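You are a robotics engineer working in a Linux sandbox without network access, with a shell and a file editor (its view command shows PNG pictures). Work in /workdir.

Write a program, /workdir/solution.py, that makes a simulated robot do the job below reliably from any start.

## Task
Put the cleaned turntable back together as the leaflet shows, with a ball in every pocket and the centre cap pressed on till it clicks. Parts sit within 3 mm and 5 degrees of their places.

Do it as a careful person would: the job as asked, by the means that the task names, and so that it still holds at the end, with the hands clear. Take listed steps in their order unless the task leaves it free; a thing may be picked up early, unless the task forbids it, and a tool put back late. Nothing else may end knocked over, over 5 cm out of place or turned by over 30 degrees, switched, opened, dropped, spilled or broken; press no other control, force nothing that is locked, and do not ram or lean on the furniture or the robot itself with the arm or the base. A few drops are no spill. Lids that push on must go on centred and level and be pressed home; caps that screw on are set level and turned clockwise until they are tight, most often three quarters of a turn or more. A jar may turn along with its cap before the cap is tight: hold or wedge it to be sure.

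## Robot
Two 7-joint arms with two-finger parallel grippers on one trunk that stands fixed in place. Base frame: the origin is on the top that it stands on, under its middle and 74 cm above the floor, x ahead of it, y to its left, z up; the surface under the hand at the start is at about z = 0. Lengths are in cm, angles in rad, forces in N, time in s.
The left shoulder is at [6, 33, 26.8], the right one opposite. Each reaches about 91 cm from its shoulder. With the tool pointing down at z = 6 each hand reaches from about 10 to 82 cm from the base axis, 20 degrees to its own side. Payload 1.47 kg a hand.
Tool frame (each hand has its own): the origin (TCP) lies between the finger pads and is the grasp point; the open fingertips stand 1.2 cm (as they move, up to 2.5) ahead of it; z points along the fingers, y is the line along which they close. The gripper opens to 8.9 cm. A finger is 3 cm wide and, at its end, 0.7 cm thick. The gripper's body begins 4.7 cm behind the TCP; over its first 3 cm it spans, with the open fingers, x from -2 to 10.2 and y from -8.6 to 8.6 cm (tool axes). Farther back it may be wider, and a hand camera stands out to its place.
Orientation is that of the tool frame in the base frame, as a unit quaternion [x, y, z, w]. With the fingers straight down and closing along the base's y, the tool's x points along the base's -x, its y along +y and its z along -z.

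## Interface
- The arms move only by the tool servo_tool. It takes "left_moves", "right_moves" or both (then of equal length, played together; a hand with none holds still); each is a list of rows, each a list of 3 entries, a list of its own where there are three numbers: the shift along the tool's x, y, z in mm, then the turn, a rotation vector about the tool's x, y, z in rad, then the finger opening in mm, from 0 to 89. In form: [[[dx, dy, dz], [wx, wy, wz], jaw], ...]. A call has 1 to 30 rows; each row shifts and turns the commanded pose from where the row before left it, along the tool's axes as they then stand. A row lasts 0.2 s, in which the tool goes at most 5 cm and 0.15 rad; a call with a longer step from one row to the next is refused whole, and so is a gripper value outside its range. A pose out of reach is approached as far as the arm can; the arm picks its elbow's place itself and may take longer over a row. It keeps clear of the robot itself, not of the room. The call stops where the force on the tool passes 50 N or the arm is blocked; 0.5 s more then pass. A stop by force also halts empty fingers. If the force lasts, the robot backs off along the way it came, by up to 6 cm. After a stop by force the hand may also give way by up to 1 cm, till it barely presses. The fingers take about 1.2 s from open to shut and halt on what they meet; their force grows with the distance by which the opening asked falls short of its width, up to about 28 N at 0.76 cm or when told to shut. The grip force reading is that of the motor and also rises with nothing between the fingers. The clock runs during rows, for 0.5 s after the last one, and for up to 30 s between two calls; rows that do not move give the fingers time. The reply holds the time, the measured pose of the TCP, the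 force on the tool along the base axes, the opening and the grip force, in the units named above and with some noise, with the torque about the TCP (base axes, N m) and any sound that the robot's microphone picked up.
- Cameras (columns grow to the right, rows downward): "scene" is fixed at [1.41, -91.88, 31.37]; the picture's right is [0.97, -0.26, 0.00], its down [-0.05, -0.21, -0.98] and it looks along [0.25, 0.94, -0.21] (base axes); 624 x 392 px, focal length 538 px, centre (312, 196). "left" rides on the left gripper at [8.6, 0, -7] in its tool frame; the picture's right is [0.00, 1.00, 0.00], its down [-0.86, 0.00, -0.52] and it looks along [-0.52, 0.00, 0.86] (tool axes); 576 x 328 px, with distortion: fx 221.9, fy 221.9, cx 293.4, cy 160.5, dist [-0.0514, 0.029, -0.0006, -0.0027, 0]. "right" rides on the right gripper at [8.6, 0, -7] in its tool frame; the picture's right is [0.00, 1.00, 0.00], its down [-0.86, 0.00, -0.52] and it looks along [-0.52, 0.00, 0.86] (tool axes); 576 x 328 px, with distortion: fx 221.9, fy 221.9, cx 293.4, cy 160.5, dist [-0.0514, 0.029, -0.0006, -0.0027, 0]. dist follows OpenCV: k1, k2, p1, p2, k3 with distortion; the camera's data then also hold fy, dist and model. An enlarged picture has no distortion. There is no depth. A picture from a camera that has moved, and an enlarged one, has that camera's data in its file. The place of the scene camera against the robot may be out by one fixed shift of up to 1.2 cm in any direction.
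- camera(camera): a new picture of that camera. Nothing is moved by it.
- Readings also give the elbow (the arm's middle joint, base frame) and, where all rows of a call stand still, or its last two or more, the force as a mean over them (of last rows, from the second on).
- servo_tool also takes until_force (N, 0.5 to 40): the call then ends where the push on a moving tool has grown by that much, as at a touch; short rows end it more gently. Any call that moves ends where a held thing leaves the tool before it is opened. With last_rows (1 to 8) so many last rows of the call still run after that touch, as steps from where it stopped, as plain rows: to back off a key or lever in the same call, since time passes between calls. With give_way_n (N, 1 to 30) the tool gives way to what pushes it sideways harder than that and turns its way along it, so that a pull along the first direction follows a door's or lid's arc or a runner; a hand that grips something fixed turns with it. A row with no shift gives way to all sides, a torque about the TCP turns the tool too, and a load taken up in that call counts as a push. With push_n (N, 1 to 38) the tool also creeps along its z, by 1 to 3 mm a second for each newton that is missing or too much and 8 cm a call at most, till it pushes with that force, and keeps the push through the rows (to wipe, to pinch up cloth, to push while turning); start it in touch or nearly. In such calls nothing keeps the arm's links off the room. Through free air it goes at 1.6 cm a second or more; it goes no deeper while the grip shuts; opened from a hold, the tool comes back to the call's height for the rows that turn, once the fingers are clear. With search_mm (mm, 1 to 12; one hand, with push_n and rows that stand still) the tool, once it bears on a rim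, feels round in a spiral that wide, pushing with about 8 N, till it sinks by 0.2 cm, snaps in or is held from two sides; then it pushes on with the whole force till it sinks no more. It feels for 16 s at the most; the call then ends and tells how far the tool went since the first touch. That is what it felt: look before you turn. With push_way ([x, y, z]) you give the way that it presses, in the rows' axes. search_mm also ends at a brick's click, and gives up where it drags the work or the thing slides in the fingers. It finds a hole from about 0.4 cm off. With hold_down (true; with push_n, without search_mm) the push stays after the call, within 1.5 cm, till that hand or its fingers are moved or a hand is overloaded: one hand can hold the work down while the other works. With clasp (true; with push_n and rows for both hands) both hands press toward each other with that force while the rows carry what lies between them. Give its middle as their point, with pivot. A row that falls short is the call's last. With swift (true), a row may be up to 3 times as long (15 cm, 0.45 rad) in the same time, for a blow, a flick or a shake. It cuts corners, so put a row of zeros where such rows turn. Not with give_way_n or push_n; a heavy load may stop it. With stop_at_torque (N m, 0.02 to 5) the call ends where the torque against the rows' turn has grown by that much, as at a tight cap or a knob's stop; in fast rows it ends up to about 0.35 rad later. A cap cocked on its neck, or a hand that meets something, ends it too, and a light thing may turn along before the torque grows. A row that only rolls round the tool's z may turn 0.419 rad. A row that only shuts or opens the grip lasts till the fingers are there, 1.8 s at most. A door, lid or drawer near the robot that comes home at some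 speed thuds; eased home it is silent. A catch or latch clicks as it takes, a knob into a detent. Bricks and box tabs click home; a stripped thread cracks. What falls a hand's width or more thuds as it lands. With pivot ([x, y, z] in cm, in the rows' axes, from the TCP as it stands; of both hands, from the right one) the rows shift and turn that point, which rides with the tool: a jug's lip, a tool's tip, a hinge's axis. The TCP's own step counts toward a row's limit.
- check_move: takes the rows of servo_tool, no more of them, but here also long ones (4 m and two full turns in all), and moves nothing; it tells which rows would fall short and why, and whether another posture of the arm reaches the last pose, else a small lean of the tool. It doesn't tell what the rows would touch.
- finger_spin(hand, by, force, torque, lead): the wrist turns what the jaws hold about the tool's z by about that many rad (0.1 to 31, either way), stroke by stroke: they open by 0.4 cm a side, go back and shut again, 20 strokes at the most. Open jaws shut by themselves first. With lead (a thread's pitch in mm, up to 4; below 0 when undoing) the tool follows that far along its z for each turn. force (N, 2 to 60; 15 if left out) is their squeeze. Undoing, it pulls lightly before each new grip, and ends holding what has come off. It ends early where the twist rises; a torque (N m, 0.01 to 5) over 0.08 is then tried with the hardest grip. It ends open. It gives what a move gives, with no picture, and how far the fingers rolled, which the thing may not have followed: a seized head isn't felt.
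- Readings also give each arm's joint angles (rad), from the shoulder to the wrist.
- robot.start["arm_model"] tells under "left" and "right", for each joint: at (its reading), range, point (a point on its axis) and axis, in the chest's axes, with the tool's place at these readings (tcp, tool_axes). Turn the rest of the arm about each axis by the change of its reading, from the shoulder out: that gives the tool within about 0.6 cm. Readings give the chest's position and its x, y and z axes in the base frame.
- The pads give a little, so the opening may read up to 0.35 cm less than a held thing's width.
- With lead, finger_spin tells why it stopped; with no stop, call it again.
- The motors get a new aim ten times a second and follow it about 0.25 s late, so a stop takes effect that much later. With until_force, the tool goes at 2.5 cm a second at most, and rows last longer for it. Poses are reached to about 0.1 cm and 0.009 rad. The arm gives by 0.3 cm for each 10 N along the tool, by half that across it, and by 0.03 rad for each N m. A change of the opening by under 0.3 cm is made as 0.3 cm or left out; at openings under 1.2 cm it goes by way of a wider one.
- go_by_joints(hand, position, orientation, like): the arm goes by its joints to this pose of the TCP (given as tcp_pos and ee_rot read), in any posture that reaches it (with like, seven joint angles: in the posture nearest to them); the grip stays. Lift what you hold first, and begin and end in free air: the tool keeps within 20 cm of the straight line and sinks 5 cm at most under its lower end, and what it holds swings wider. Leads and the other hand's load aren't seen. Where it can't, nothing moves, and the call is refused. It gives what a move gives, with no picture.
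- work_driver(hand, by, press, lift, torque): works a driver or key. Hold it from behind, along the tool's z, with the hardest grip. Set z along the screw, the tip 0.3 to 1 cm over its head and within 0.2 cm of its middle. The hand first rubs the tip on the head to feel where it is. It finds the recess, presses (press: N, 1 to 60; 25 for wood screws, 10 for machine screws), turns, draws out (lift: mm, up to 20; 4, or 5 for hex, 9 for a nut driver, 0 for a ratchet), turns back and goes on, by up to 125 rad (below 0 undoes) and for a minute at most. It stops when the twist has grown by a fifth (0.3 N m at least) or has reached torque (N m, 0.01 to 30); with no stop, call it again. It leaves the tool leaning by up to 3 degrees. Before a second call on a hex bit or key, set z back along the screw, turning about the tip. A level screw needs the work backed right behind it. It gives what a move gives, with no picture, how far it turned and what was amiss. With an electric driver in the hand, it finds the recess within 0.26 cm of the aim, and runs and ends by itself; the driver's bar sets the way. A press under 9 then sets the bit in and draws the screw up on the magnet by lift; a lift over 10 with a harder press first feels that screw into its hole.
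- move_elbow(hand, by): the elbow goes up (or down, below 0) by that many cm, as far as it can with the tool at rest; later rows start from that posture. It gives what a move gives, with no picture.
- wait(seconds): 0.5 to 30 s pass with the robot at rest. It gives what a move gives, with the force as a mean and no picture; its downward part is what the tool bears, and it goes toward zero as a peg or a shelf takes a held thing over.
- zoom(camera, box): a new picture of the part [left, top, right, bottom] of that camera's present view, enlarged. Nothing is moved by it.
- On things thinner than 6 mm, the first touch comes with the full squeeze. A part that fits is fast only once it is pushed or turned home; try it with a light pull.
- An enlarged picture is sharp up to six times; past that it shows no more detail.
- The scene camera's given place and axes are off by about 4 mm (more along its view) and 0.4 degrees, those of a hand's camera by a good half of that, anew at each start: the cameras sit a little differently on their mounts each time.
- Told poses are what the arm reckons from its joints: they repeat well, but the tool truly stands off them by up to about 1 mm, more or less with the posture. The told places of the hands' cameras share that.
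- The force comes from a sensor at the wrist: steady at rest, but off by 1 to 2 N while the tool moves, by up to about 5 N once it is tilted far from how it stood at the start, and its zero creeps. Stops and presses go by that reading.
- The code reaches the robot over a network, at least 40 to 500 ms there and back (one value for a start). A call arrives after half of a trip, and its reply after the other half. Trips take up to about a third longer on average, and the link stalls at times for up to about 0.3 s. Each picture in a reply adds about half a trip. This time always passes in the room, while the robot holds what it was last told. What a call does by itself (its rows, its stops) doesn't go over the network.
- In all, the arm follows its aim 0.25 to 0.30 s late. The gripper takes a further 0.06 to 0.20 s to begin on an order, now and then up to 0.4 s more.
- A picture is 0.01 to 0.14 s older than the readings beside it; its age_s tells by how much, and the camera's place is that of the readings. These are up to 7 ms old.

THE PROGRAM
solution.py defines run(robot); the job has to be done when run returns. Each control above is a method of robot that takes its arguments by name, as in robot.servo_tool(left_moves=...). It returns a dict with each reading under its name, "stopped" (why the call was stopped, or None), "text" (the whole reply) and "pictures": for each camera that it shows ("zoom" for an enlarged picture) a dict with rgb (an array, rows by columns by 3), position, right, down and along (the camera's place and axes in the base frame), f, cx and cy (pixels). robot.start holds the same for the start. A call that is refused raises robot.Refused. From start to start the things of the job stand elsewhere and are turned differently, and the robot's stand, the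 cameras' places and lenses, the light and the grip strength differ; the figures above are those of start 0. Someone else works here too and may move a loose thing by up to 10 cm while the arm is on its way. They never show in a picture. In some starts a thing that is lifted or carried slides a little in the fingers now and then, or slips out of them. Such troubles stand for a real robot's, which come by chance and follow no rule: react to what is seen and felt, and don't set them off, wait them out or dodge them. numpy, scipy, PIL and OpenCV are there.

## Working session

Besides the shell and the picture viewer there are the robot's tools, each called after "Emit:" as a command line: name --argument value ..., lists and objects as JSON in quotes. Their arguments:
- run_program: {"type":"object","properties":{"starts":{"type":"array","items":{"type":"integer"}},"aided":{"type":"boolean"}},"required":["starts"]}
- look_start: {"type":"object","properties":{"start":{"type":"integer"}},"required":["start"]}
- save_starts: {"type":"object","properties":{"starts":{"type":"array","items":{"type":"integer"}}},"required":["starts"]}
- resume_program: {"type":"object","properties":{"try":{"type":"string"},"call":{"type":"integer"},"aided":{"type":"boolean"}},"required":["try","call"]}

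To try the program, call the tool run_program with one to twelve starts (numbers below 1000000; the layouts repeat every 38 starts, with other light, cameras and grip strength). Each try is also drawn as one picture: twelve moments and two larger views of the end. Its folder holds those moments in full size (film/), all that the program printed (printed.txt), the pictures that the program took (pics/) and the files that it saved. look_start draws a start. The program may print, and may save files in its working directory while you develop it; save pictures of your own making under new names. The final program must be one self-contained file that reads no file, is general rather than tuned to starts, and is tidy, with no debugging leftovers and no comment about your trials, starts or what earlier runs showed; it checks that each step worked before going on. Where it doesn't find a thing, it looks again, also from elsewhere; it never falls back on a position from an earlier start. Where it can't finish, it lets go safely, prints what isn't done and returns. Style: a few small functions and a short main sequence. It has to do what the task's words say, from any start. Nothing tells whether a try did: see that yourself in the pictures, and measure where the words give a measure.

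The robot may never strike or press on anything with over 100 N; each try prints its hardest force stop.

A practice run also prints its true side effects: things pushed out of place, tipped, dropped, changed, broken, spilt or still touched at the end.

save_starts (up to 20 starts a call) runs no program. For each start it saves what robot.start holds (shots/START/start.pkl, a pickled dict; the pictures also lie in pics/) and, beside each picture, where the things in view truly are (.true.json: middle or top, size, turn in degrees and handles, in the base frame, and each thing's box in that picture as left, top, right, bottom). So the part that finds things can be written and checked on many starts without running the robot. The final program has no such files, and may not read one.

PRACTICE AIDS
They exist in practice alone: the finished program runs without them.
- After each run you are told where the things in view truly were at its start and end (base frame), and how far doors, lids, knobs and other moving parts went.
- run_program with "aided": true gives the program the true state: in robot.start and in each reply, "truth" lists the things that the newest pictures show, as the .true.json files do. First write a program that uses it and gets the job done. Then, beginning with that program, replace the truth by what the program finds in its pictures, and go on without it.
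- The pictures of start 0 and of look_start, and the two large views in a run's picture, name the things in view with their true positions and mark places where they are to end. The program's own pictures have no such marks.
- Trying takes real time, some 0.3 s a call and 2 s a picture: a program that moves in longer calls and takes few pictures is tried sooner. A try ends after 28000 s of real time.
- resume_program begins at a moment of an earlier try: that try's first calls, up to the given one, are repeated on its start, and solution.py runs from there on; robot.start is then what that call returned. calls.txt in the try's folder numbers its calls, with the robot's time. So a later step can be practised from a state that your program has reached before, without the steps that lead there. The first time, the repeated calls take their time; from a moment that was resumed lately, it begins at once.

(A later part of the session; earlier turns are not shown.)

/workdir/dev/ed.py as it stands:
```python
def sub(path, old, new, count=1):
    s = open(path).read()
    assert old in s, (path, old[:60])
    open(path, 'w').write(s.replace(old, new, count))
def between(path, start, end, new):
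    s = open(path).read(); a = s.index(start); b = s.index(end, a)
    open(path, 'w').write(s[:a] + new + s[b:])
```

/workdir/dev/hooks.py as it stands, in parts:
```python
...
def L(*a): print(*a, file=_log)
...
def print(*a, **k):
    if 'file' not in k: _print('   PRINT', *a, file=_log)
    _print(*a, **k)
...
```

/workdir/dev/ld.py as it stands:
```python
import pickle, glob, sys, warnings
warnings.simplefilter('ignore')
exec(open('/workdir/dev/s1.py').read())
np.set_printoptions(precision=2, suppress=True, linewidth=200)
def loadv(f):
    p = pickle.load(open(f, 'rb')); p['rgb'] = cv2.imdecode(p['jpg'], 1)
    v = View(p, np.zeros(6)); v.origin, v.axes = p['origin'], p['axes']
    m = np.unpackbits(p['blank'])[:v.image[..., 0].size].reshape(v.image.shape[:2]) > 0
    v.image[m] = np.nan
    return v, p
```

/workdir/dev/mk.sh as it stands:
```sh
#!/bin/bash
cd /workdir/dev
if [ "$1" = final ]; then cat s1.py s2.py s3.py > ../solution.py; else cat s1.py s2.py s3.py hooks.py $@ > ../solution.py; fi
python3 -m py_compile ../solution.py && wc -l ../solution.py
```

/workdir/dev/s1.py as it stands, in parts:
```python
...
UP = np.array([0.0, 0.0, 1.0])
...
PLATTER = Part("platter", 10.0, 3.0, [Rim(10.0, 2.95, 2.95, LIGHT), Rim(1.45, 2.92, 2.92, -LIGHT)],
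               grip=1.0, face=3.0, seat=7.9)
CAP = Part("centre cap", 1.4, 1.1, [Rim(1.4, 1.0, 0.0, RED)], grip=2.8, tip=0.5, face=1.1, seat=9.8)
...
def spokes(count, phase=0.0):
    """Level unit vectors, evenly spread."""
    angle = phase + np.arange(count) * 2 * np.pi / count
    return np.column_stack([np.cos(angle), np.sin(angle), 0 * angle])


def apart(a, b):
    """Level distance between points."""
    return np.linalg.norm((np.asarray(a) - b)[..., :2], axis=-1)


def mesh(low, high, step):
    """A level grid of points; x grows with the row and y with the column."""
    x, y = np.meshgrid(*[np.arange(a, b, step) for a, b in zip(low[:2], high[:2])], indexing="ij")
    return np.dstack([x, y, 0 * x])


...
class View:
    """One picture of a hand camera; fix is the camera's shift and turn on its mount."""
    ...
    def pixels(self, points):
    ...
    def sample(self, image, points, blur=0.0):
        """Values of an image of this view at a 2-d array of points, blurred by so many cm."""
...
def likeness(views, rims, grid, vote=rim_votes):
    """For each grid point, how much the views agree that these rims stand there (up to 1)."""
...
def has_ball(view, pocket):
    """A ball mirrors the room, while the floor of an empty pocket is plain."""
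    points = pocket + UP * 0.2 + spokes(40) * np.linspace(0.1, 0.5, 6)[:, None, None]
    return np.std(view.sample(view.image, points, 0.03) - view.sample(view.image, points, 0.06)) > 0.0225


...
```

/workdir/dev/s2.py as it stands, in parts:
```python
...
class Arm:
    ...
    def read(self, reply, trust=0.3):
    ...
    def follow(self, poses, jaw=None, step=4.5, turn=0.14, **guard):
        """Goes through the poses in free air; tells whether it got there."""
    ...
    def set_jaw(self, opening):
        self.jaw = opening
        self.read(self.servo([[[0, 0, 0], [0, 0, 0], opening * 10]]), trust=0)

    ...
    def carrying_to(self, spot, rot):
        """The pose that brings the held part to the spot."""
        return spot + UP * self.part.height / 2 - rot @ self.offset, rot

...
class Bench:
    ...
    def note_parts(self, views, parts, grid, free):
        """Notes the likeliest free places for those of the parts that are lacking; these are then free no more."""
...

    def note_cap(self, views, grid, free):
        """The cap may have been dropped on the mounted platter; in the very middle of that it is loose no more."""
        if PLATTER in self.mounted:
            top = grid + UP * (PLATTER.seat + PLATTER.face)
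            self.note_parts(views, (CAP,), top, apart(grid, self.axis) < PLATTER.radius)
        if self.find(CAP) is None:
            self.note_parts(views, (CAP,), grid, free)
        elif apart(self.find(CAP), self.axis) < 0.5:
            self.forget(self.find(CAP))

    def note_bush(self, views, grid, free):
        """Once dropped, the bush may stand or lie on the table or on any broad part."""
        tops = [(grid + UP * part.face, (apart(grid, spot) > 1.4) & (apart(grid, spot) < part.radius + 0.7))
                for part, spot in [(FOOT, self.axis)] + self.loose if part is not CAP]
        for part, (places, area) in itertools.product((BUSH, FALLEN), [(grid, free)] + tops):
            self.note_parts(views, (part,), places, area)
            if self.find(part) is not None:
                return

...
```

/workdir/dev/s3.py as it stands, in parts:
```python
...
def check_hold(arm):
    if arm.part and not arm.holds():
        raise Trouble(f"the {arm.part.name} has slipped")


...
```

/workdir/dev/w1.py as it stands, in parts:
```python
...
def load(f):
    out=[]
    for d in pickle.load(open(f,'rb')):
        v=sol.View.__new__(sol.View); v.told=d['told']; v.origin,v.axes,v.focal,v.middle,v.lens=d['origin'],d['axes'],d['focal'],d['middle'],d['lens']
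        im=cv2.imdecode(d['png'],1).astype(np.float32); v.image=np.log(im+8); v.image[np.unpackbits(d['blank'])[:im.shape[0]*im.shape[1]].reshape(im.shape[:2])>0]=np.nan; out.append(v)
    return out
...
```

```bash
cd /workdir; sed -n 96,104p runs/048_start203/log.txt | cut -c1-200; echo ...; sed -n 286,293p runs/048_start203/log.txt | cut -c1-200; echo ...; sed -n 458,465p runs/048_start203/log.txt | cut -c1-200; grep -n SURVEY runs/048_start203/log.txt | tail -4 | cut -c1-150; echo; sed -n 146,157p runs/048_start155/log.txt | cut -c1-200
```

```text
   SEE cage [ 11.29 -10.83   0.  ] off [0.04 0.17] dr=0.021 q=1.00 s=0.69 TRUE d=[-0.09 -0.07] z=0.0 tilt=0 z0 0.0
88 t=204.4 l [11.3, -10.77, 8.1] F [0.3, 0.5, 0.4] w 4.08 g 0.1 take<pick<put_on<mount  
89 t=207.8 l [11.24, -10.81, 3.01] F [0.2, 0.3, 0.7] w 4.08 g 0.0 feel<take<pick<put_on<mount  
90 t=209.4 l [11.25, -10.82, 3.03] F [0.1, 0.0, 0.9] w 0.0 g 18.4 set_jaw<take<pick<put_on<mount  
91 t=211.3 l [11.24, -10.82, 3.02] F [0.0, 0.0, 0.7] w 3.59 g 0.0 set_jaw<release<take<pick<put_on<mount  
92 t=212.5 l [11.27, -10.8, 4.48] F [0.4, 0.3, -0.2] w 3.59 g 0.0 shift<release<take<pick<put_on<mount  
   PRINT Once more, as the fingers did not close on the cage.
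94 t=215.5 l [11.31, -10.73, 34.0] F [0.5, 0.3, 0.3] w 3.59 g 0.0 rise<park<let_go  
96 t=222.7 l [12.91, 73.73, 33.73] F [0.5, 0.6, 0.2] w 3.59 g 0.2 park<let_go  
...
293 t=605.6 l [48.74, -4.9, 8.71] F [0.0, -0.6, 0.2] w 2.96 g 0.1 go<approach<approach<hover_over<pick<put_ball<mount  
   WAY left cost 2.6 best 2.6 polar [-1.82  0.    0.  ] hover_over
294 zoom left pic 50 pick<put_ball<mount
   SEE ball [48.85 -5.4   0.  ] off [ 0.1 -0.4] dr=-0.008 q=0.81 s=0.69 TRUE d=[-0.25 -0.  ] z=0.0 tilt=0 z0 0.0
295 t=607.1 l [48.83, -5.4, 7.73] F [0.4, -0.5, 0.7] w 2.96 g 0.0 take<pick<put_ball<mount  
296 t=610.4 l [48.82, -5.41, 3.94] F [0.0, -0.3, 2.0] w 2.96 g 0.6 feel<take<pick<put_ball<mount stopped in row 13 (left hand): TOUCH 
   PRINT Once more, as the fingers do not get down round the ball.
298 t=613.4 l [48.84, -5.44, 33.96] F [0.3, -0.2, 0.5] w 2.96 g 0.1 rise<park<let_go  
...
474 t=976.9 l [20.88, 20.3, 8.97] F [0.8, -0.9, 0.6] w 4.21 g 0.1 go<approach<approach<hover_over<pick<put_on<mount  
   WAY left cost 8.7 best 7.3 polar [-2.6  0.   0. ] hover_over
475 zoom left pic 75 pick<put_on<mount
   SEE centre cap [20.78 20.28  0.  ] off [-0.22  0.03] dr=-0.012 q=0.97 s=0.68 TRUE d=[-0.18  0.02] z=0.0 tilt=0 z0 0.0
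476 t=978.4 l [20.76, 20.27, 8.03] F [1.0, -0.7, 0.6] w 4.21 g 0.0 take<pick<put_on<mount  
477 t=979.8 l [20.72, 20.28, 7.25] F [0.8, -1.1, 0.6] w 4.21 g 0.1 feel<take<pick<put_on<mount  
   PRINT Once more, as the fingers do not get down round the centre cap.
479 t=982.9 l [20.75, 20.37, 38.31] F [0.8, -0.5, 0.9] w 4.21 g 0.0 rise<park<let_go  
315:   SURVEY [33.75 12.    0.  ] [('platter', (36.75, 53.5)), ('race', (38.75, 33.25)), ('cap', (21.0, 20.25)), ('ball', (48.75, -5.25)), ('ball', (2
491:   SURVEY [33.68 11.95  0.  ] [('cap', (20.75, 20.5))]
532:   SURVEY [33.68 11.95  0.  ] []
585:   SURVEY [33.68 11.95  0.  ] [('cap', (34.0, 47.0))]

142 t=299.4 l [30.02, 15.08, 11.37] F [-0.3, 0.3, -0.2] w 1.58 g 27.9 go<approach<approach<put_ball<mount  {'head pan, tilt': [0.288, 1.073]}
   WAY left cost 2.9 best 2.9 polar [1.23 0.   0.  ] put_ball
143 t=302.8 l [30.13, 15.07, 9.36] F [-0.5, 0.1, 0.4] w 1.58 g 27.3 feel<put_ball<mount stopped in row 12 (left hand): TOUCH {'head pan, tilt': [0.288, 1.073]}
144 t=304.0 l [30.13, 15.07, 9.36] F [-0.4, 0.3, 0.4] w 2.44 g 0.0 set_jaw<release<put_ball<mount  {'head pan, tilt': [0.288, 1.073]}
145 t=305.0 l [30.11, 15.09, 10.9] F [-0.3, 0.2, 0.2] w 2.44 g 0.1 shift<release<put_ball<mount  {'head pan, tilt': [0.288, 1.073]}
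148 t=307.7 l [29.87, 15.34, 17.98] F [-0.1, 0.0, 0.0] w 7.03 g 0.0 go<approach<approach<inspect<count_balls<check_seat<mount  {'head pan, tilt': [0.288, 1.073]}
   WAY left cost 0.1 best 0.1 polar [1.16 0.   0.  ] inspect
149 zoom left pic 27 find_axis<count_balls<check_seat<mount
   SEE cage [33.38 17.14  6.  ] off [ 0.02 -0.12] dr=0.121 q=1.00 s=0.60 TRUE d=[ 0.32 -0.04] z=6.0 tilt=2 z0 6.0
150 zoom left pic 28 count_balls<check_seat<mount
   POCKETS .....o..
   PRINT Once more, as no more pockets are filled than before.
```

```bash
cd /workdir; sed -n 104,146p runs/048_start155/log.txt | sed "s/{'head pan.*//" | cut -c1-170; sed -n 181,183p runs/048_start155/log.txt | cut -c1-600
```

```text
99 t=205.2 l [29.92, 19.13, 16.02] F [-0.2, 0.1, -0.7] w 2.81 g 27.4 go<approach<approach<put_on<mount  
   WAY left cost 0.0 best 0.0 polar [-0.  0. -0.] put_on
100 zoom left pic 23 find_axis<put_on<mount
   HELD cage true-est in tool axes [ 0.26 -0.01  0.04] tilt 1 lean 0.0
   SEE foot [33.48 17.21  0.  ] off [0.01 0.16] dr=0.001 q=1.00 s=0.66 TRUE d=[ 0.12 -0.21] z=0.0 tilt=0 z0 0.0
101 t=206.9 l [33.39, 17.26, 15.19] F [-0.2, 0.6, -0.3] w 2.81 g 28.0 go<slide_on<put_on<mount  
102 t=210.4 l [33.47, 17.26, 12.69] F [-0.3, 0.2, 0.1] w 2.81 g 28.0 feel<slide_on<put_on<mount stopped in row 14 (left hand): TOUCH 
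103 t=211.6 l [33.47, 17.26, 12.69] F [-0.3, 0.3, 0.2] w 3.6 g 0.0 set_jaw<release<put_on<mount  
104 t=212.6 l [33.41, 17.27, 14.25] F [-0.5, 0.1, -0.3] w 3.6 g 0.0 shift<release<put_on<mount  
107 t=215.0 l [33.45, 17.3, 15.43] F [-0.6, 0.2, 0.0] w 3.89 g 0.1 go<approach<approach<press_home<check_seat<mount  
   WAY left cost 0.0 best 0.0 polar [0. 0. 0.] press_home
108 t=215.8 l [33.45, 17.3, 15.43] F [-0.3, 0.3, -0.2] w 3.89 g 0.0 set_jaw<press_home<check_seat<mount  
109 t=218.9 l [33.5, 17.22, 12.42] F [-0.6, 0.1, 0.3] w 3.89 g 0.1 feel<press_home<check_seat<mount stopped in row 13 (left hand): TOUCH 
110 t=224.1 l [33.54, 17.21, 12.35] F [-1.5, 1.4, 8.5] w 3.93 g 0.7 push<press_home<check_seat<mount  
111 t=229.3 l [33.58, 17.21, 12.15] F [-0.8, 0.5, 13.0] w 3.63 g 1.5 push<press_home<check_seat<mount  
112 t=234.6 l [33.57, 17.21, 12.12] F [-0.8, 0.5, 19.3] w 3.7 g 2.7 push<press_home<check_seat<mount  
113 t=239.8 l [33.56, 17.21, 11.59] F [-0.3, -0.8, 23.8] w 3.73 g 4.0 push<press_home<check_seat<mount  
114 t=245.0 l [33.57, 17.26, 11.52] F [-0.5, 0.2, 25.7] w 3.76 g 4.4 push<press_home<check_seat<mount  
115 t=250.2 l [33.55, 17.24, 9.33] F [-1.9, 1.0, 31.4] w 3.8 g 6.4 push<press_home<check_seat<mount  
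116 t=255.4 l [33.57, 17.25, 9.29] F [-0.8, 0.2, 30.9] w 3.8 g 6.4 push<press_home<check_seat<mount  
117 t=261.3 l [33.38, 17.16, 8.84] F [1.5, -0.6, 33.6] w 4.55 g 11.5 push<press_home<check_seat<mount  
118 t=263.1 l [32.66, 17.6, 9.33] F [-0.3, 0.0, -0.1] w 4.72 g 0.1 shift<press_home<check_seat<mount  
119 t=264.6 r [9.12, -74.9, 34.29] F [0.2, -0.8, -0.1] w 7.0 g 0.1 shift<press_home<check_seat<mount  
120 t=266.0 l [33.33, 17.18, 10.8] F [-0.6, 0.4, 0.0] w 4.72 g 0.0 shift<press_home<check_seat<mount  
123 t=268.6 l [30.05, 19.25, 17.98] F [-0.2, -0.2, 0.1] w 6.96 g 0.1 go<approach<approach<inspect<count_balls<mount  
   WAY left cost 0.0 best 0.0 polar [0. 0. 0.] inspect
124 zoom left pic 24 find_axis<count_balls<mount
   SEE cage [33.35 17.26  6.  ] off [-0.13  0.04] dr=0.096 q=1.00 s=0.66 TRUE d=[ 0.25 -0.26] z=6.0 tilt=2 z0 6.0
125 zoom left pic 25 count_balls<mount
   POCKETS ...o....
127 t=271.1 l [29.99, 19.25, 34.01] F [-0.2, 0.2, 0.2] w 6.96 g 0.1 rise<park<approach<approach<hover_over<pick<put_ball<mount  
129 t=276.1 l [9.03, 74.86, 34.09] F [-0.3, 0.2, -0.1] w 6.96 g 0.1 park<approach<approach<hover_over<pick<put_ball<mount  
130 t=279.7 l [8.96, 74.95, 33.97] F [-0.3, -0.1, -0.1] w 6.96 g 0.0 settle_posture<park<approach<approach<hover_over<pick<put_ba  
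133 t=287.2 l [32.7, -6.97, 29.79] F [-0.6, 0.3, 0.0] w 3.37 g 0.0 go<approach<approach<hover_over<pick<put_ball<mount  
134 t=288.9 l [32.8, -7.05, 8.79] F [-0.1, -0.4, -0.2] w 3.04 g 0.0 go<approach<approach<hover_over<pick<put_ball<mount  
   WAY left cost 0.0 best 0.0 polar [1.04 0.   0.  ] hover_over
135 zoom left pic 26 pick<put_ball<mount
   SEE ball [32.4  -6.74  0.  ] off [-0.1   0.26] dr=-0.009 q=0.61 s=0.53 TRUE d=[ 0.   -0.26] z=0.0 tilt=0 z0 0.0
136 t=289.8 l [32.66, -6.72, 7.79] F [-0.5, 0.1, -0.1] w 3.04 g 0.1 take<pick<put_ball<mount  
137 t=293.0 l [32.57, -6.72, 2.85] F [-0.2, 0.3, 0.4] w 3.04 g 0.0 feel<take<pick<put_ball<mount  
138 t=294.4 l [32.59, -6.71, 2.85] F [-0.3, 0.6, 0.3] w 1.58 g 27.6 set_jaw<take<pick<put_ball<mount  
139 t=295.5 l [32.57, -6.67, 4.29] F [-0.4, 0.4, 0.0] w 1.58 g 28.6 go<take<pick<put_ball<mount  
142 t=299.4 l [30.02, 15.08, 11.37] F [-0.3, 0.3, -0.2] w 1.58 g 27.9 go<approach<approach<put_ball<mount  
   SURVEY [33.5  17.25  0.  ] [('platter', (24.5, 44.75)), ('race', (45.0, 33.75)), ('cap', (16.75, 21.5)), ('ball', (35.25, -23.0)), ('ball', (41.5, -24.75)), ('ball', (49.0, 21.0)), ('ball', (33.25, 1.0)), ('ball', (43.25, 5.5)), ('ball', (57.0, -15.0)), ('ball', (21.5, 3.75))]
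   TRUTH [('ball(21.5, 3.8, 0.8)', 0), ('ball(30.2, 14.7, 6.8)', 8), ('ball(33.4, 0.8, 0.8)', 0), ('ball(35.2, -22.9, 0.8)', 0), ('ball(41.7, -24.7, 0.8)', 0), ('ball(43.4, 5.2, 0.8)', 0), ('ball(49.7, 20.5, 0.8)', 0), ('ball(57.1, -14.6, 0.8)', 0), ('bush(33.6, 17.1, 7.9)', 0), ('cage(33.7, 17.1, 7.0)', 2), ('cap(16.8, 21.4, 0.6)', 0), ('foot(33.6, 17.0, 5.3)', 0), ('platter(24.6, 44.7, 1.5)', 0), ('race(45.2, 33.5, 0.9)', 0)]
179 t=378.3 r [35.45, 13.92, 18.05] F [-0.3, -0.5, 0.0] w 7.1 g 0.0 go<approach<approach<inspect<count_balls<mount  {'head pan, tilt': [0.288, 1.073]}
```

```bash
cd /workdir; grep -n "SURVEY\|TRUTH" runs/048_start203/log.txt | sed -n 2,6p | cut -c1-520; grep -n "SEE cage" runs/048_start203/log.txt | head -3;  sed -n 318,326p runs/048_start203/log.txt | cut -c1-170
```

```text
67:   SURVEY [33.75 12.    0.  ] [('cage', (11.25, -11.0)), ('platter', (36.75, 53.5)), ('race', (38.75, 33.25)), ('cap', (20.75, 20.25)), ('bush', (24.5, 1.25)), ('ball', (48.75, -5.25)), ('ball', (54.25, -16.5)), ('ball', (49.0, 19.0)), ('ball', (33.25, -23.5)), ('ball', (39.75, 24.5)), ('ball', (28.25, -5.0)), ('ball', (21.75, -4.5)), ('ball', (17.5, 1.75))]
126:   SURVEY [33.75 12.    0.  ] [('cage', (16.25, -18.25)), ('platter', (36.75, 53.5)), ('race', (38.75, 33.25)), ('cap', (20.75, 20.25)), ('ball', (33.25, -23.75)), ('ball', (39.75, 24.5)), ('ball', (28.5, -5.25)), ('ball', (48.75, 19.0)), ('ball', (54.25, -16.5)), ('ball', (48.75, -5.0)), ('ball', (21.75, -4.5)), ('ball', (17.5, 1.75))]
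127:   TRUTH [('ball(17.5, 1.6, 0.8)', 0), ('ball(21.6, -4.7, 0.8)', 0), ('ball(28.2, -5.1, 0.8)', 0), ('ball(33.1, -23.5, 0.8)', 0), ('ball(40.0, 24.0, 0.8)', 0), ('ball(48.6, -5.4, 0.8)', 0), ('ball(49.1, 18.6, 0.8)', 0), ('ball(54.2, -16.4, 0.8)', 0), ('bush(33.6, 12.0, 7.9)', 0), ('cage(16.1, -18.4, 0.7)', 0), ('cap(20.6, 20.3, 0.6)', 0), ('foot(33.6, 12.0, 5.3)', 0), ('platter(36.7, 53.3, 1.5)', 0), ('race(38.6, 33.1, 0.9)', 0)]
315:   SURVEY [33.75 12.    0.  ] [('platter', (36.75, 53.5)), ('race', (38.75, 33.25)), ('cap', (21.0, 20.25)), ('ball', (48.75, -5.25)), ('ball', (21.75, -4.75)), ('ball', (17.5, 1.5))]
316:   TRUTH [('ball(17.5, 1.6, 0.8)', 0), ('ball(21.6, -4.7, 0.8)', 0), ('ball(33.3, 7.7, 6.8)', 1), ('ball(34.1, 16.1, 6.8)', 3), ('ball(36.3, 8.8, 6.8)', 10), ('ball(36.9, 14.6, 6.8)', 2), ('ball(38.0, 11.6, 6.8)', 5), ('ball(48.6, -5.4, 0.8)', 0), ('bush(33.6, 12.0, 7.9)', 0), ('cage(33.7, 12.0, 6.7)', 0), ('cap(20.6, 20.3, 0.6)', 0), ('foot(33.6, 12.0, 5.3)', 0), ('platter(36.7, 53.3, 1.5)', 0), ('race(38.6, 33.1, 0.9)', 0)]
96:   SEE cage [ 11.29 -10.83   0.  ] off [0.04 0.17] dr=0.021 q=1.00 s=0.69 TRUE d=[-0.09 -0.07] z=0.0 tilt=0 z0 0.0
140:   SEE cage [ 16.08 -18.53   0.  ] off [-0.17 -0.28] dr=0.050 q=1.00 s=0.68 TRUE d=[0.02 0.13] z=0.0 tilt=0 z0 0.0
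171:   SEE cage [33.69 11.89  6.  ] off [ 0.07 -0.03] dr=0.038 q=0.99 s=0.71 TRUE d=[0.01 0.11] z=6.0 tilt=0 z0 6.0
   WAY right cost 0.0 best 0.0 polar [1.11 0.   0.  ] inspect
325 zoom right pic 59 find_axis<count_balls<mount
   SEE cage [33.77 11.9   6.  ] off [ 0.02 -0.1 ] dr=0.037 q=1.00 s=0.68 TRUE d=[-0.07  0.1 ] z=6.0 tilt=0 z0 6.0
326 zoom right pic 60 count_balls<mount
   POCKETS ooo...oo
328 t=692.0 r [35.59, 8.48, 34.04] F [0.6, -0.7, -0.4] w 7.15 g 0.0 rise<park<make_way<approach<approach<hover_over<pick<put_bal  
330 t=699.2 r [12.26, -74.14, 33.97] F [0.8, -0.2, -0.2] w 7.15 g 0.0 park<make_way<approach<approach<hover_over<pick<put_ball<mou  
331 t=700.4 r [8.87, -74.78, 34.03] F [0.8, -0.6, -0.4] w 7.15 g 0.1 park<make_way<approach<approach<hover_over<pick<put_ball<mou  
334 t=708.9 l [49.28, -5.1, 29.87] F [0.9, -1.1, 0.3] w 3.51 g 0.1 go<approach<approach<hover_over<pick<put_ball<mount  
```

```bash
cd /workdir; cat > dev/z1.py <<'E'
exec(open('/workdir/dev/ld.py').read())
v,p=loadv('/workdir/runs/048_start155/v025_pockets.pkl')
im=p['rgb'][...,::-1].copy()
for s,b in p['spots']:
    pts = s + UP * 0.2 + spokes(40) * np.linspace(0.1, 0.5, 6)[:, None, None]
    val=np.std(v.sample(v.image, pts, 0.03) - v.sample(v.image, pts, 0.06))
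    print(s,b,round(float(val),4))
    for u in v.pixels(pts[-1]): cv2.circle(im,tuple(int(x) for x in u),1,(0,0,255) if b else (0,255,0),-1)
cv2.imwrite('/workdir/t.png',im); print(im.shape)
E
python3 dev/z1.py
```

```text
[37.47 16.42  6.  ] False 0.0037
[36.86 19.57  6.  ] False 0.0036
[34.19 21.37  6.  ] False 0.0075
[31.04 20.76  6.  ] True 0.023
[29.24 18.09  6.  ] False 0.0225
[29.85 14.94  6.  ] False 0.0208
[32.51 13.14  6.  ] False 0.0117
[35.67 13.75  6.  ] False 0.0042
(326, 576, 3)
```

View /workdir/t.png

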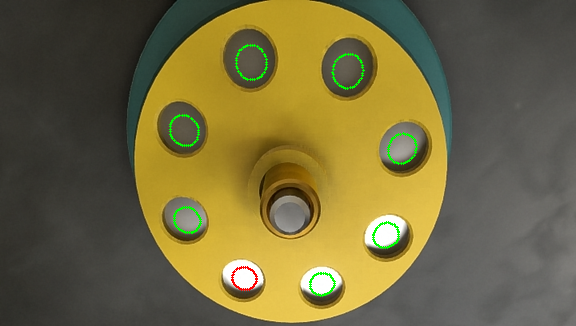

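```bash
cd /workdir; cat > dev/z2.py <<'E'
exec(open('/workdir/dev/ld.py').read())
from multiprocessing import Pool
fs=sorted(glob.glob('/workdir/runs/0*/v*_pockets.pkl'))
def one(f):
    try: v,p=loadv(f)
    except Exception as e: return []
    if not p.get('truth'): return []
    B=[np.array(t['centre']) for t in p['truth'] if t['name']=='steel ball']
    out=[]
    for s,b in p['spots']:
        ball=any(apart(c,s)<0.6 and c[2]>5 for c in B)
        pts = s + UP * 0.2 + spokes(40) * np.linspace(0.1, 0.5, 6)[:, None, None]
        d=v.sample(v.image, pts, 0.03) - v.sample(v.image, pts, 0.06)
        feats=[np.std(d), np.std(d[:5]), np.std(d[:4]), np.mean(abs(d)), np.median(abs(d)), np.percentile(abs(d),75)]
        for h,r in ((0.5,0.45),(0.8,0.45),(0.8,0.35),(0.35,0.4)):
            pts = s + UP * h + spokes(40) * np.linspace(0.1, r, 6)[:, None, None]
            d=v.sample(v.image, pts, 0.03) - v.sample(v.image, pts, 0.06)
            feats+= [np.std(d), np.mean(abs(d))]
        out.append((f,ball,feats))
    return out
if __name__=='__main__':
    with Pool(8) as P: R=sum(P.map(one,fs),[])
    pickle.dump(R,open('/workdir/dev/pk.pkl','wb'))
    y=np.array([r[1] for r in R]); X=np.array([r[2] for r in R]); print(len(fs),y.sum(),(~y).sum())
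    np.set_printoptions(precision=4)
    for k in range(X.shape[1]):
        a,b=np.sort(X[y,k])[:4],np.sort(X[~y,k])[::-1][:4]; print(k,'ball',a,'empty',b,'ratio',round(a[0]/b[0],2), round(a[3]/b[3],2))
E
python3 dev/z2.py
```

```text
908 3708 3556
0 ball [0.0013 0.0013 0.0027 0.0029] empty [0.0544 0.0469 0.0454 0.0382] ratio 0.02 0.08
1 ball [0.0011 0.0013 0.0026 0.0027] empty [0.0406 0.0364 0.0338 0.0328] ratio 0.03 0.08
2 ball [0.0012 0.0013 0.0019 0.0025] empty [0.0294 0.0261 0.0218 0.0206] ratio 0.04 0.12
3 ball [0.001  0.0011 0.0021 0.0023] empty [0.0205 0.0173 0.0167 0.0167] ratio 0.05 0.14
4 ball [0.0008 0.0009 0.0015 0.0016] empty [0.0127 0.0112 0.0085 0.0085] ratio 0.06 0.19
5 ball [0.0014 0.0015 0.0029 0.003 ] empty [0.023  0.0192 0.0188 0.0162] ratio 0.06 0.19
6 ball [0.0028 0.0028 0.0028 0.0029] empty [0.0535 0.0407 0.0377 0.0345] ratio 0.05 0.08
7 ball [0.0022 0.0023 0.0023 0.0024] empty [0.0236 0.0213 0.0187 0.0171] ratio 0.09 0.14
8 ball [0.0028 0.0028 0.0029 0.0029] empty [0.0826 0.0812 0.0754 0.0752] ratio 0.03 0.04
9 ball [0.0022 0.0023 0.0023 0.0023] empty [0.0413 0.0337 0.0336 0.0336] ratio 0.05 0.07
10 ball [0.0026 0.0028 0.0029 0.0029] empty [0.0774 0.0508 0.0503 0.0484] ratio 0.03 0.06
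11 ball [0.0021 0.0023 0.0023 0.0024] empty [0.0467 0.0324 0.0322 0.0305] ratio 0.05 0.08
12 ball [0.0013 0.0014 0.0027 0.0028] empty [0.0377 0.0367 0.028  0.0267] ratio 0.03 0.1
13 ball [0.001  0.0011 0.0022 0.0023] empty [0.0173 0.0159 0.0153 0.0145] ratio 0.06 0.16
```

```bash
cd /workdir; cat > dev/z3.py <<'E'
import pickle,numpy as np,collections
R=pickle.load(open('/workdir/dev/pk.pkl','rb'))
y=np.array([r[1] for r in R]); X=np.array([r[2] for r in R]); F=np.array([r[0][14:] for r in R])
np.set_printoptions(precision=4,suppress=True,linewidth=200)
print('low balls',[(F[i][:22],round(X[i,0],4)) for i in np.where(y&(X[:,0]<0.03))[0]][:30])
print('high empty',[(F[i][:22],round(X[i,0],4)) for i in np.where(~y&(X[:,0]>0.021))[0]][:30])
ok=~(y&(X[:,0]<0.012))
for k in range(X.shape[1]):
    a,b=np.sort(X[y&ok,k]),np.sort(X[~y,k])[::-1]; print(k,'ball',a[[0,1,3,10,30]],'empty',b[[0,1,3,10,30]],'ratio',(a/np.r_[b,np.ones(len(a))][:len(a)])[[0,3,10,30]].round(2))
E
python3 dev/z3.py
```

```text
low balls [('019_start0/v027_pocket', np.float32(0.006)), ('019_start2/v065_pocket', np.float32(0.0033)), ('019_start5/v032_pocket', np.float32(0.0052)), ('019_start9/v056_pocket', np.float32(0.006)), ('019_start9/v066_pocket', np.float32(0.0038)), ('022_start0/v028_pocket', np.float32(0.0051)), ('022_start0/v048_pocket', np.float32(0.0043)), ('022_start14/v043_pocke', np.float32(0.0056)), ('022_start17/v053_pocke', np.float32(0.0013)), ('022_start5/v039_pocket', np.float32(0.0013)), ('022_start5/v044_pocket', np.float32(0.0043)), ('022_start5/v054_pocket', np.float32(0.0064)), ('024_start2/v060_pocket', np.float32(0.0029)), ('040_start108/v080_pock', np.float32(0.003)), ('040_start108/v089_pock', np.float32(0.0062)), ('040_start108/v110_pock', np.float32(0.0029)), ('040_start108/v121_pock',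 np.float32(0.0031)), ('040_start108/v132_pock', np.float32(0.0029)), ('040_start108/v143_pock', np.float32(0.0027)), ('040_start108/v154_pock', np.float32(0.0031)), ('040_start108/v165_pock', np.float32(0.003))]
high empty [('040_start108/v080_pock', np.float32(0.0363)), ('040_start108/v099_pock', np.float32(0.0382)), ('040_start108/v132_pock', np.float32(0.0214)), ('040_start108/v143_pock', np.float32(0.0544)), ('040_start108/v154_pock', np.float32(0.0454)), ('040_start108/v165_pock', np.float32(0.0469)), ('048_start155/v025_pock', np.float32(0.023)), ('048_start155/v025_pock', np.float32(0.0225))]
0 ball [0.0325 0.0338 0.035  0.0374 0.0393] empty [0.0544 0.0469 0.0382 0.0196 0.0115] ratio [0.6  0.92 1.91 3.42]
1 ball [0.023  0.0303 0.031  0.0337 0.0359] empty [0.0406 0.0364 0.0328 0.0139 0.0107] ratio [0.57 0.95 2.42 3.36]
2 ball [0.0149 0.0189 0.0218 0.0241 0.0279] empty [0.0294 0.0261 0.0206 0.0117 0.0101] ratio [0.51 1.05 2.07 2.77]
3 ball [0.0137 0.0191 0.0212 0.0232 0.0249] empty [0.0205 0.0173 0.0167 0.0104 0.0086] ratio [0.67 1.27 2.24 2.91]
4 ball [0.0024 0.008  0.0095 0.0105 0.0119] empty [0.0127 0.0112 0.0085 0.0076 0.0068] ratio [0.19 1.13 1.38 1.74]
5 ball [0.0047 0.0183 0.021  0.0244 0.0291] empty [0.023  0.0192 0.0162 0.0137 0.0117] ratio [0.2  1.3  1.79 2.48]
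6 ball [0.0296 0.0325 0.0333 0.0358 0.0384] empty [0.0535 0.0407 0.0345 0.0278 0.0194] ratio [0.55 0.96 1.29 1.98]
7 ball [0.0175 0.0192 0.0194 0.0225 0.0242] empty [0.0236 0.0213 0.0171 0.0137 0.0105] ratio [0.74 1.14 1.64 2.3 ]
8 ball [0.0331 0.0335 0.0346 0.0373 0.0395] empty [0.0826 0.0812 0.0752 0.0664 0.058 ] ratio [0.4  0.46 0.56 0.68]
9 ball [0.0183 0.0208 0.0214 0.0236 0.0255] empty [0.0413 0.0337 0.0336 0.0291 0.0263] ratio [0.44 0.64 0.81 0.97]
10 ball [0.0241 0.0254 0.0301 0.0318 0.0356] empty [0.0774 0.0508 0.0484 0.0436 0.0369] ratio [0.31 0.62 0.73 0.96]
11 ball [0.0153 0.0169 0.0183 0.0197 0.023 ] empty [0.0467 0.0324 0.0305 0.0213 0.0171] ratio [0.33 0.6  0.92 1.34]
12 ball [0.0258 0.0279 0.0303 0.033  0.0353] empty [0.0377 0.0367 0.0267 0.0177 0.011 ] ratio [0.68 1.14 1.87 3.22]
13 ball [0.015  0.0151 0.0179 0.0197 0.0215] empty [0.0173 0.0159 0.0145 0.0107 0.0085] ratio [0.87 1.24 1.85 2.51]
```

```bash
cd /workdir/dev; python3 - <<'E'
from ed import *
sub('s1.py','0.06)) > 0.0225','0.06)) > 0.027')
between('s2.py','    def note_cap(','    def note_bush(','''    def note_cap(self, views, grid, free):
        """The cap may have been dropped on the mounted platter; in the very middle of that it is loose no more."""
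        top = (apart(grid, self.axis) < PLATTER.radius) & (PLATTER in self.mounted)
        free |= top
        self.note_parts(views, (CAP,), grid + np.multiply.outer(top, UP * (PLATTER.seat + PLATTER.face)), free)
        self.loose = [(part, spot) for part, spot in self.loose if apart(spot, self.axis) > 0.5]

''')
E
cat > z4.py <<'E'
exec(open('/workdir/dev/ld.py').read())
import re
def loads(f):
    out=[]
    for p in pickle.load(open(f,'rb')):
        v=View.__new__(View); v.__dict__.update({k:p[k] for k in ('told','origin','axes','focal','middle','lens')})
        v.image=np.log(cv2.imdecode(p['png'],1).astype(np.float32)+8)
        v.image[np.unpackbits(p['blank'])[:v.image[...,0].size].reshape(v.image.shape[:2])>0]=np.nan; out.append(v)
    return out
grid=mesh(np.array([-10.,-85]),np.array([80.,85]),0.25)
for f,ax in [('048_start102/survey2',(33.53,17.02)),('048_start102/survey3',(33.53,17.02)),('048_start102/survey5',(33.53,17.02)),('048_start155/survey3',(33.51,17.06)),('048_start155/survey4',(33.51,17.06)),('048_start155/survey5',(33.51,17.06)),('048_start203/survey5',(33.68,11.95)),('048_start203/survey6',(33.68,11.95)),('048_start185/survey2',(33.6,17)),('047_start185/survey2',(33.6,17)),('047_start185/survey3',(33.6,17)),('047_start185/survey4',(33.6,17))]:
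    try: V=loads(f'/workdir/runs/{f}.pkl')
    except FileNotFoundError: continue
    axis=np.array([*ax,0]); top=apart(grid,axis)<10
    g=grid+np.multiply.outer(top,UP*10.9); s=likeness(V,CAP.rims,g); s[grid[...,0]>53]=0; o=[]
    for _ in range(3):
        b=np.unravel_index(s.argmax(),s.shape); o.append((g[b],round(s[b],2))); s[apart(grid,g[b])<2.4]=0
    print(f,*o)
E
python3 z4.py
```

```text
048_start102/survey2 (array([30., 43.,  0.]), np.float64(0.73)) (array([24.75, 82.  ,  0.  ]), np.float64(0.23)) (array([33.25, 17.  , 10.9 ]), np.float64(0.22))
048_start102/survey3 (array([30., 43.,  0.]), np.float64(0.7)) (array([33.75, 17.  , 10.9 ]), np.float64(0.27)) (array([38.  , 83.75,  0.  ]), np.float64(0.19))
048_start102/survey5 (array([30., 43.,  0.]), np.float64(0.74)) (array([33.5 , 16.75, 10.9 ]), np.float64(0.26)) (array([  6.25, -43.5 ,   0.  ]), np.float64(0.2))
048_start155/survey3 (array([22., -5.,  0.]), np.float64(0.63)) (array([33.5, 17. , 10.9]), np.float64(0.31)) (array([37.75, 84.  ,  0.  ]), np.float64(0.19))
048_start155/survey4 (array([22., -5.,  0.]), np.float64(0.72)) (array([33.25, 17.  , 10.9 ]), np.float64(0.22)) (array([24.75, 81.5 ,  0.  ]), np.float64(0.18))
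048_start155/survey5 (array([22., -5.,  0.]), np.float64(0.72)) (array([33.5 , 16.75, 10.9 ]), np.float64(0.26)) (array([  6. , -43.5,   0. ]), np.float64(0.2))
048_start203/survey5 (array([34., 47.,  0.]), np.float64(0.75)) (array([25.5, 82.5,  0. ]), np.float64(0.41)) (array([33.75, 12.  , 10.9 ]), np.float64(0.21))
048_start203/survey6 (array([34., 47.,  0.]), np.float64(0.78)) (array([26.25, 81.75,  0.  ]), np.float64(0.49)) (array([25.25, 77.  ,  0.  ]), np.float64(0.23))
048_start185/survey2 (array([17.75, -1.25,  0.  ]), np.float64(0.66)) (array([25.25, 81.75,  0.  ]), np.float64(0.2)) (array([31., 82.,  0.]), np.float64(0.19))
047_start185/survey2 (array([33.75, 16.  , 10.9 ]), np.float64(0.78)) (array([25. , 81.5,  0. ]), np.float64(0.2)) (array([30.75, 81.75,  0.  ]), np.float64(0.19))
047_start185/survey3 (array([33.75, 16.  , 10.9 ]), np.float64(0.77)) (array([30.  , 81.75,  0.  ]), np.float64(0.18)) (array([38.  , 81.75,  0.  ]), np.float64(0.18))
047_start185/survey4 (array([33.75, 16.  , 10.9 ]), np.float64(0.79)) (array([24.75, 81.5 ,  0.  ]), np.float64(0.19)) (array([  6.25, -43.5 ,   0.  ]), np.float64(0.18))
```

```bash
cd /workdir/dev; cat > drop3.py <<'E'

_slide_on, _dropped = slide_on, set()
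def slide_on(bench, arm):
    part = arm.part
    if part is CAP and part not in _dropped:
        _dropped.add(part); rng = np.random.default_rng(int(abs(arm.tcp[0]) * 1e4) % 100000)
        off = spokes(1, rng.uniform(0, 6.28))[0] * rng.uniform(1.2, 7)
        arm.follow([arm.carrying_to(bench.axis + off + UP * 12.8, arm.rot)], step=2)
        L('   FORCED DROP', part.name, off)
        arm.set_jaw(part.grip + 0.6); arm.set_jaw(0); check_hold(arm)
    return _slide_on(bench, arm)
E
./mk.sh drop3.py
```

```text
1345 ../solution.py
```

Emit:
run_program --starts '[102,155,0,1]' --aided true

```text
start 102: the program ran to its end; ended at 914 s after 498 calls; force stops 0; side effects: none; picture: runs/049_start102/film.png
truly, at the start (base frame, cm): brass bush middle [18.2, -1.8, 1.9], turned -174.0 degrees; ball cage middle [28.6, -2.9, 0.7], turned -81.0 degrees; steel ball middle [45.3, 12.5, 0.8], turned -145.0 degrees; steel ball middle [54.3, -12.9, 0.8], turned 134.0 degrees; steel ball middle [39.3, 5.1, 0.8], turned -107.0 degrees; steel ball middle [50.6, 7.5, 0.8], turned -150.0 degrees; steel ball middle [26.6, 6.7, 0.8], turned 47.0 degrees; steel ball middle [45.8, 6.1, 0.8], turned -124.0 degrees; steel ball middle [60.5, -17.0, 0.8], turned 172.0 degrees; steel ball middle [64.9, -12.0, 0.8], turned -128.0 degrees; top race middle [33.9, 34.1, 0.9], turned -179.0 degrees; turntable platter middle [22.8, 54.8, 1.5], turned -22.0 degrees; centre cap middle [19.1, 29.4, 0.6], turned 66.0 degrees; ball holder middle [42.1, -8.5, 0.7], turned -90.0 degrees; leaflet middle [63.5, 17.0, 13.3], turned -90.0 degrees; turntable foot middle [33.6, 17.0, 5.3], turned -90.0 degrees
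truly, at the end (base frame, cm): brass bush middle [33.6, 17.0, 7.9], turned -135.0 degrees; top race middle [33.6, 17.0, 8.5], turned 144.0 degrees; turntable platter middle [33.6, 16.9, 9.4], turned -114.0 degrees; centre cap middle [33.6, 17.0, 10.4], turned 100.0 degrees; sugar rose middle [26.4, 83.3, 2.7], turned -90.0 degrees; cake candle middle [31.6, 83.3, 5.0], turned -90.0 degrees; sugar rose middle [26.4, 88.5, 2.7], turned -90.0 degrees; cake candle middle [31.6, 88.5, 5.0], turned -90.0 degrees; heart topper middle [36.8, 83.3, 5.4], turned -90.0 degrees; decoration block middle [31.6, 88.5, 1.5], turned -90.0 degrees; cake candle middle [36.8, 88.5, 5.0], turned -90.0 degrees; chocolate brownie middle [30.6, -60.0, 1.1], turned -96.0 degrees; sugar rose middle [31.6, 93.7, 2.7], turned -90.0 degrees
Once more, as the cap has to be laid where a level hand can take it first.
Once more, as the centre cap has slipped.
The turntable is together, and its cap has clicked.

start 155: the program ran to its end; ended at 930 s after 507 calls; force stops 0; side effects: none; picture: runs/049_start155/film.png
truly, at the start (base frame, cm): brass bush middle [50.5, -8.5, 1.9], turned 34.0 degrees; ball cage middle [22.5, -16.2, 0.7], turned 80.0 degrees; steel ball middle [35.2, -22.9, 0.8], turned -96.0 degrees; steel ball middle [32.4, -7.0, 0.8], turned 55.0 degrees; steel ball middle [33.4, 0.8, 0.8], turned -59.0 degrees; steel ball middle [43.4, 5.2, 0.8], turned 64.0 degrees; steel ball middle [49.7, 20.5, 0.8], turned -153.0 degrees; steel ball middle [41.7, -24.7, 0.8], turned -68.0 degrees; steel ball middle [57.1, -14.6, 0.8], turned 115.0 degrees; top race middle [45.2, 33.5, 0.9], turned -80.0 degrees; turntable platter middle [24.6, 44.7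, 1.5], turned -180.0 degrees; centre cap middle [16.8, 21.4, 0.6], turned 78.0 degrees; ball holder middle [42.1, -8.5, 0.7], turned -90.0 degrees; turntable foot middle [33.6, 17.0, 5.3], turned -90.0 degrees; leaflet middle [63.5, 17.0, 13.3], turned -90.0 degrees
truly, at the end (base frame, cm): brass bush middle [33.6, 17.0, 7.9], turned 65.0 degrees; top race middle [33.6, 17.1, 8.5], turned -111.0 degrees; turntable platter middle [33.6, 17.0, 9.4], turned -179.0 degrees; centre cap middle [33.6, 17.0, 10.4], turned 19.0 degrees; sugar rose middle [26.4, 83.3, 2.7], turned -90.0 degrees; cake candle middle [31.6, 83.3, 5.0], turned -90.0 degrees; sugar rose middle [26.4, 88.5, 2.7], turned -90.0 degrees; cake candle middle [31.6, 88.5, 5.0], turned -90.0 degrees; heart topper middle [36.8, 83.3, 5.4], turned -90.0 degrees; decoration block middle [31.6, 88.5, 1.5], turned -90.0 degrees; cake candle middle [36.8, 88.5, 5.0], turned -90.0 degrees; chocolate brownie middle [30.6, -60.0, 1.1], turned -96.0 degrees; sugar rose middle [31.6, 93.7, 2.7], turned -90.0 degrees; cake candle middle [36.8, 93.7, 5.0], turned -90.0 degrees
Once more, as the cap has to be laid where a level hand can take it first.
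Once more, as the centre cap has slipped.
The turntable is together, and its cap has clicked.

start 0: the program ran to its end; ended at 1168 s after 533 calls; force stops 0; side effects: none; picture: runs/049_start0/film.png
truly, at the start (base frame, cm): brass bush middle [13.5, -14.4, 1.9], turned -151.0 degrees; ball cage middle [25.7, -36.4, 0.7], turned 119.0 degrees; steel ball middle [36.5, -23.6, 0.8], turned -98.0 degrees; steel ball middle [50.3, -30.9, 0.8], turned -175.0 degrees; steel ball middle [45.9, -20.1, 0.8], turned 18.0 degrees; steel ball middle [49.2, -6.8, 0.8], turned 15.0 degrees; steel ball middle [49.1, -25.2, 0.8], turned 95.0 degrees; steel ball middle [32.8, -25.4, 0.8], turned -85.0 degrees; steel ball middle [48.7, -16.3, 0.8], turned -133.0 degrees; steel ball middle [20.5, -9.4, 0.8], turned 110.0 degrees; top race middle [43.7, 5.3, 0.9], turned -107.0 degrees; turntable platter middle [22.9, 10.5, 1.5], turned 14.0 degrees; centre cap middle [19.0, -19.9, 0.6], turned 165.0 degrees; ball holder middle [42.1, -38.5, 0.7], turned -90.0 degrees; leaflet middle [63.5, -13.0, 13.3], turned -90.0 degrees; turntable foot middle [33.6, -13.0, 5.3], turned -90.0 degrees
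truly, at the end (base frame, cm): ball cage middle [33.5, -13.0, 6.8], turned 169.0 degrees; steel ball middle [29.4, -12.2, 6.8], turned -57.0 degrees; steel ball middle [30.0, -15.4, 6.8], turned -2.0 degrees; steel ball middle [35.8, -16.5, 6.8], turned 72.0 degrees; steel ball middle [32.7, -17.1, 6.8], turned -56.0 degrees; top race middle [33.6, -12.9, 8.5], turned -122.0 degrees; turntable platter middle [33.7, -13.0, 9.4], turned 9.0 degrees; centre cap middle [33.6, -13.0, 10.4], turned 168.0 degrees; sugar rose middle [26.4, 58.5, 2.7], turned -90.0 degrees; sugar rose middle [31.6, 63.7, 2.7], turned -90.0 degrees; cake candle middle [31.6, 58.5, 5.0], turned -90.0 degrees; sugar rose middle [26.4, 53.3, 2.7], turned -90.0 degrees; cake candle middle [36.8, 63.7, 5.0], turned -90.0 degrees; cake candle middle [31.6, 53.3, 5.0], turned -90.0 degrees; decoration block middle [31.6, 58.5, 1.5], turned -90.0 degrees; cake candle middle [36.8, 58.5, 5.0], turned -90.0 degrees
Once more, as the bush has slipped.
Once more, as the cap has to be laid where a level hand can take it first.
Once more, as the centre cap has slipped.
The turntable is together, and its cap has clicked.

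start 1: the program ran to its end; ended at 892 s after 426 calls; force stops 0; side effects: none; picture: runs/049_start1/film.png
truly, at the start (base frame, cm): brass bush middle [35.7, 17.7, 1.9], turned 47.0 degrees; ball cage middle [24.5, -34.1, 0.7], turned 145.0 degrees; steel ball middle [51.5, -27.0, 0.8], turned -44.0 degrees; steel ball middle [40.2, 8.2, 0.8], turned 8.0 degrees; steel ball middle [22.9, -4.0, 0.8], turned 115.0 degrees; steel ball middle [17.1, -21.1, 0.8], turned 21.0 degrees; steel ball middle [50.5, -5.4, 0.8], turned -166.0 degrees; steel ball middle [22.7, -23.3, 0.8], turned 5.0 degrees; steel ball middle [42.7, -44.8, 0.8], turned -90.0 degrees; steel ball middle [48.4, -11.9, 0.8], turned -123.0 degrees; top race middle [23.1, 14.6, 0.9], turned -24.0 degrees; turntable platter middle [35.5, 35.3, 1.5], turned -6.0 degrees; centre cap middle [30.5, -18.1, 0.6], turned 58.0 degrees; ball holder middle [42.1, -28.5, 0.7], turned -90.0 degrees; turntable foot middle [33.6, -3.0, 5.3], turned -90.0 degrees; leaflet middle [63.5, -3.0, 13.3], turned -90.0 degrees
truly, at the end (base frame, cm): ball cage middle [33.6, -2.9, 6.7], turned -167.0 degrees; steel ball middle [34.6, -7.0, 6.8], turned 116.0 degrees; steel ball middle [31.3, -6.5, 6.8], turned 31.0 degrees; top race middle [33.6, -3.0, 8.5], turned -46.0 degrees; turntable platter middle [33.6, -3.0, 9.4], turned 24.0 degrees; centre cap middle [33.6, -3.0, 10.4], turned 146.0 degrees; sugar rose middle [26.4, 68.5, 2.7], turned -90.0 degrees; sugar rose middle [26.4, 63.3, 2.7], turned -90.0 degrees; cake candle middle [31.6, 68.5, 5.0], turned -90.0 degrees; sugar rose middle [31.6, 73.7, 2.7], turned -90.0 degrees; cake candle middle [31.6, 63.3, 5.0], turned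 -90.0 degrees; chocolate brownie middle [30.6, -80.0, 1.1], turned -96.0 degrees; cake candle middle [36.8, 73.7, 5.0], turned -90.0 degrees; heart topper middle [36.8, 63.3, 5.4], turned -90.0 degrees; decoration block middle [31.6, 68.5, 1.5], turned -90.0 degrees; cake candle middle [36.8, 68.5, 5.0], turned -90.0 degrees
Once more, as the centre cap has slipped.
The turntable is together, and its cap has clicked.
```

```bash
cd /workdir; python3 dev/sumlog.py 049; cd dev; for k in 1 2 3; do cp s$k.py s${k}_v8.py; done; ./mk.sh final; cp ../solution.py final_b.py; awk 'length>120' ../solution.py | wc -l; python3 - <<'E'
import ast,re
s=open('/workdir/solution.py').read(); t=ast.parse(s)
names=[n.name for n in ast.walk(t) if isinstance(n,(ast.FunctionDef,ast.ClassDef))]+[x.id for n in t.body if isinstance(n,ast.Assign) for x in ast.walk(n) if isinstance(x,ast.Name) and isinstance(x.ctx,ast.Store)]
print([n for n in set(names) if len(re.findall(r'\b'+n+r'\b',s))<2]); print(re.findall(r'open\(|truth|pickle',s))
E
```

```text
049_start0 END 1167.7 calls 533 pic chk3 press [(8, 32), (1, 7), (1, 9), (5, 26)] | 69:stopped in row 1 (left hand): the held thing left the tool ; L77: the bush has slipped.; SLID bush [ 0.13 -0.04  0.02] t180; pl[ 0.2 -0.2  0.7]; L417: the cap has to be laid where a level han; L466: the centre cap has slipped.; search@13.42
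049_start1 END 891.4 calls 426 pics chk2 press [(5, 21), (1, 8), (1, 8), (4, 21)] | pl[-0.1 -0.1  0.8]; L367: the centre cap has slipped.
049_start102 END 913.8 calls 498 pics chk0 press [(5, 25), (1, 10), (1, 8), (6, 26)] | pl[-0.1 -0.2  0.8]; L372: the cap has to be laid where a level han; L422: the centre cap has slipped.; search@13.41
049_start155 END 930.4 calls 507 pics chk0 press [(6, 31), (1, 8), (1, 8), (4, 21)] | search@10.59; pl[ 0.  -0.3  0.9]; L379: the cap has to be laid where a level han; L428: the centre cap has slipped.
1220 ../solution.py
0
[]
[]
```

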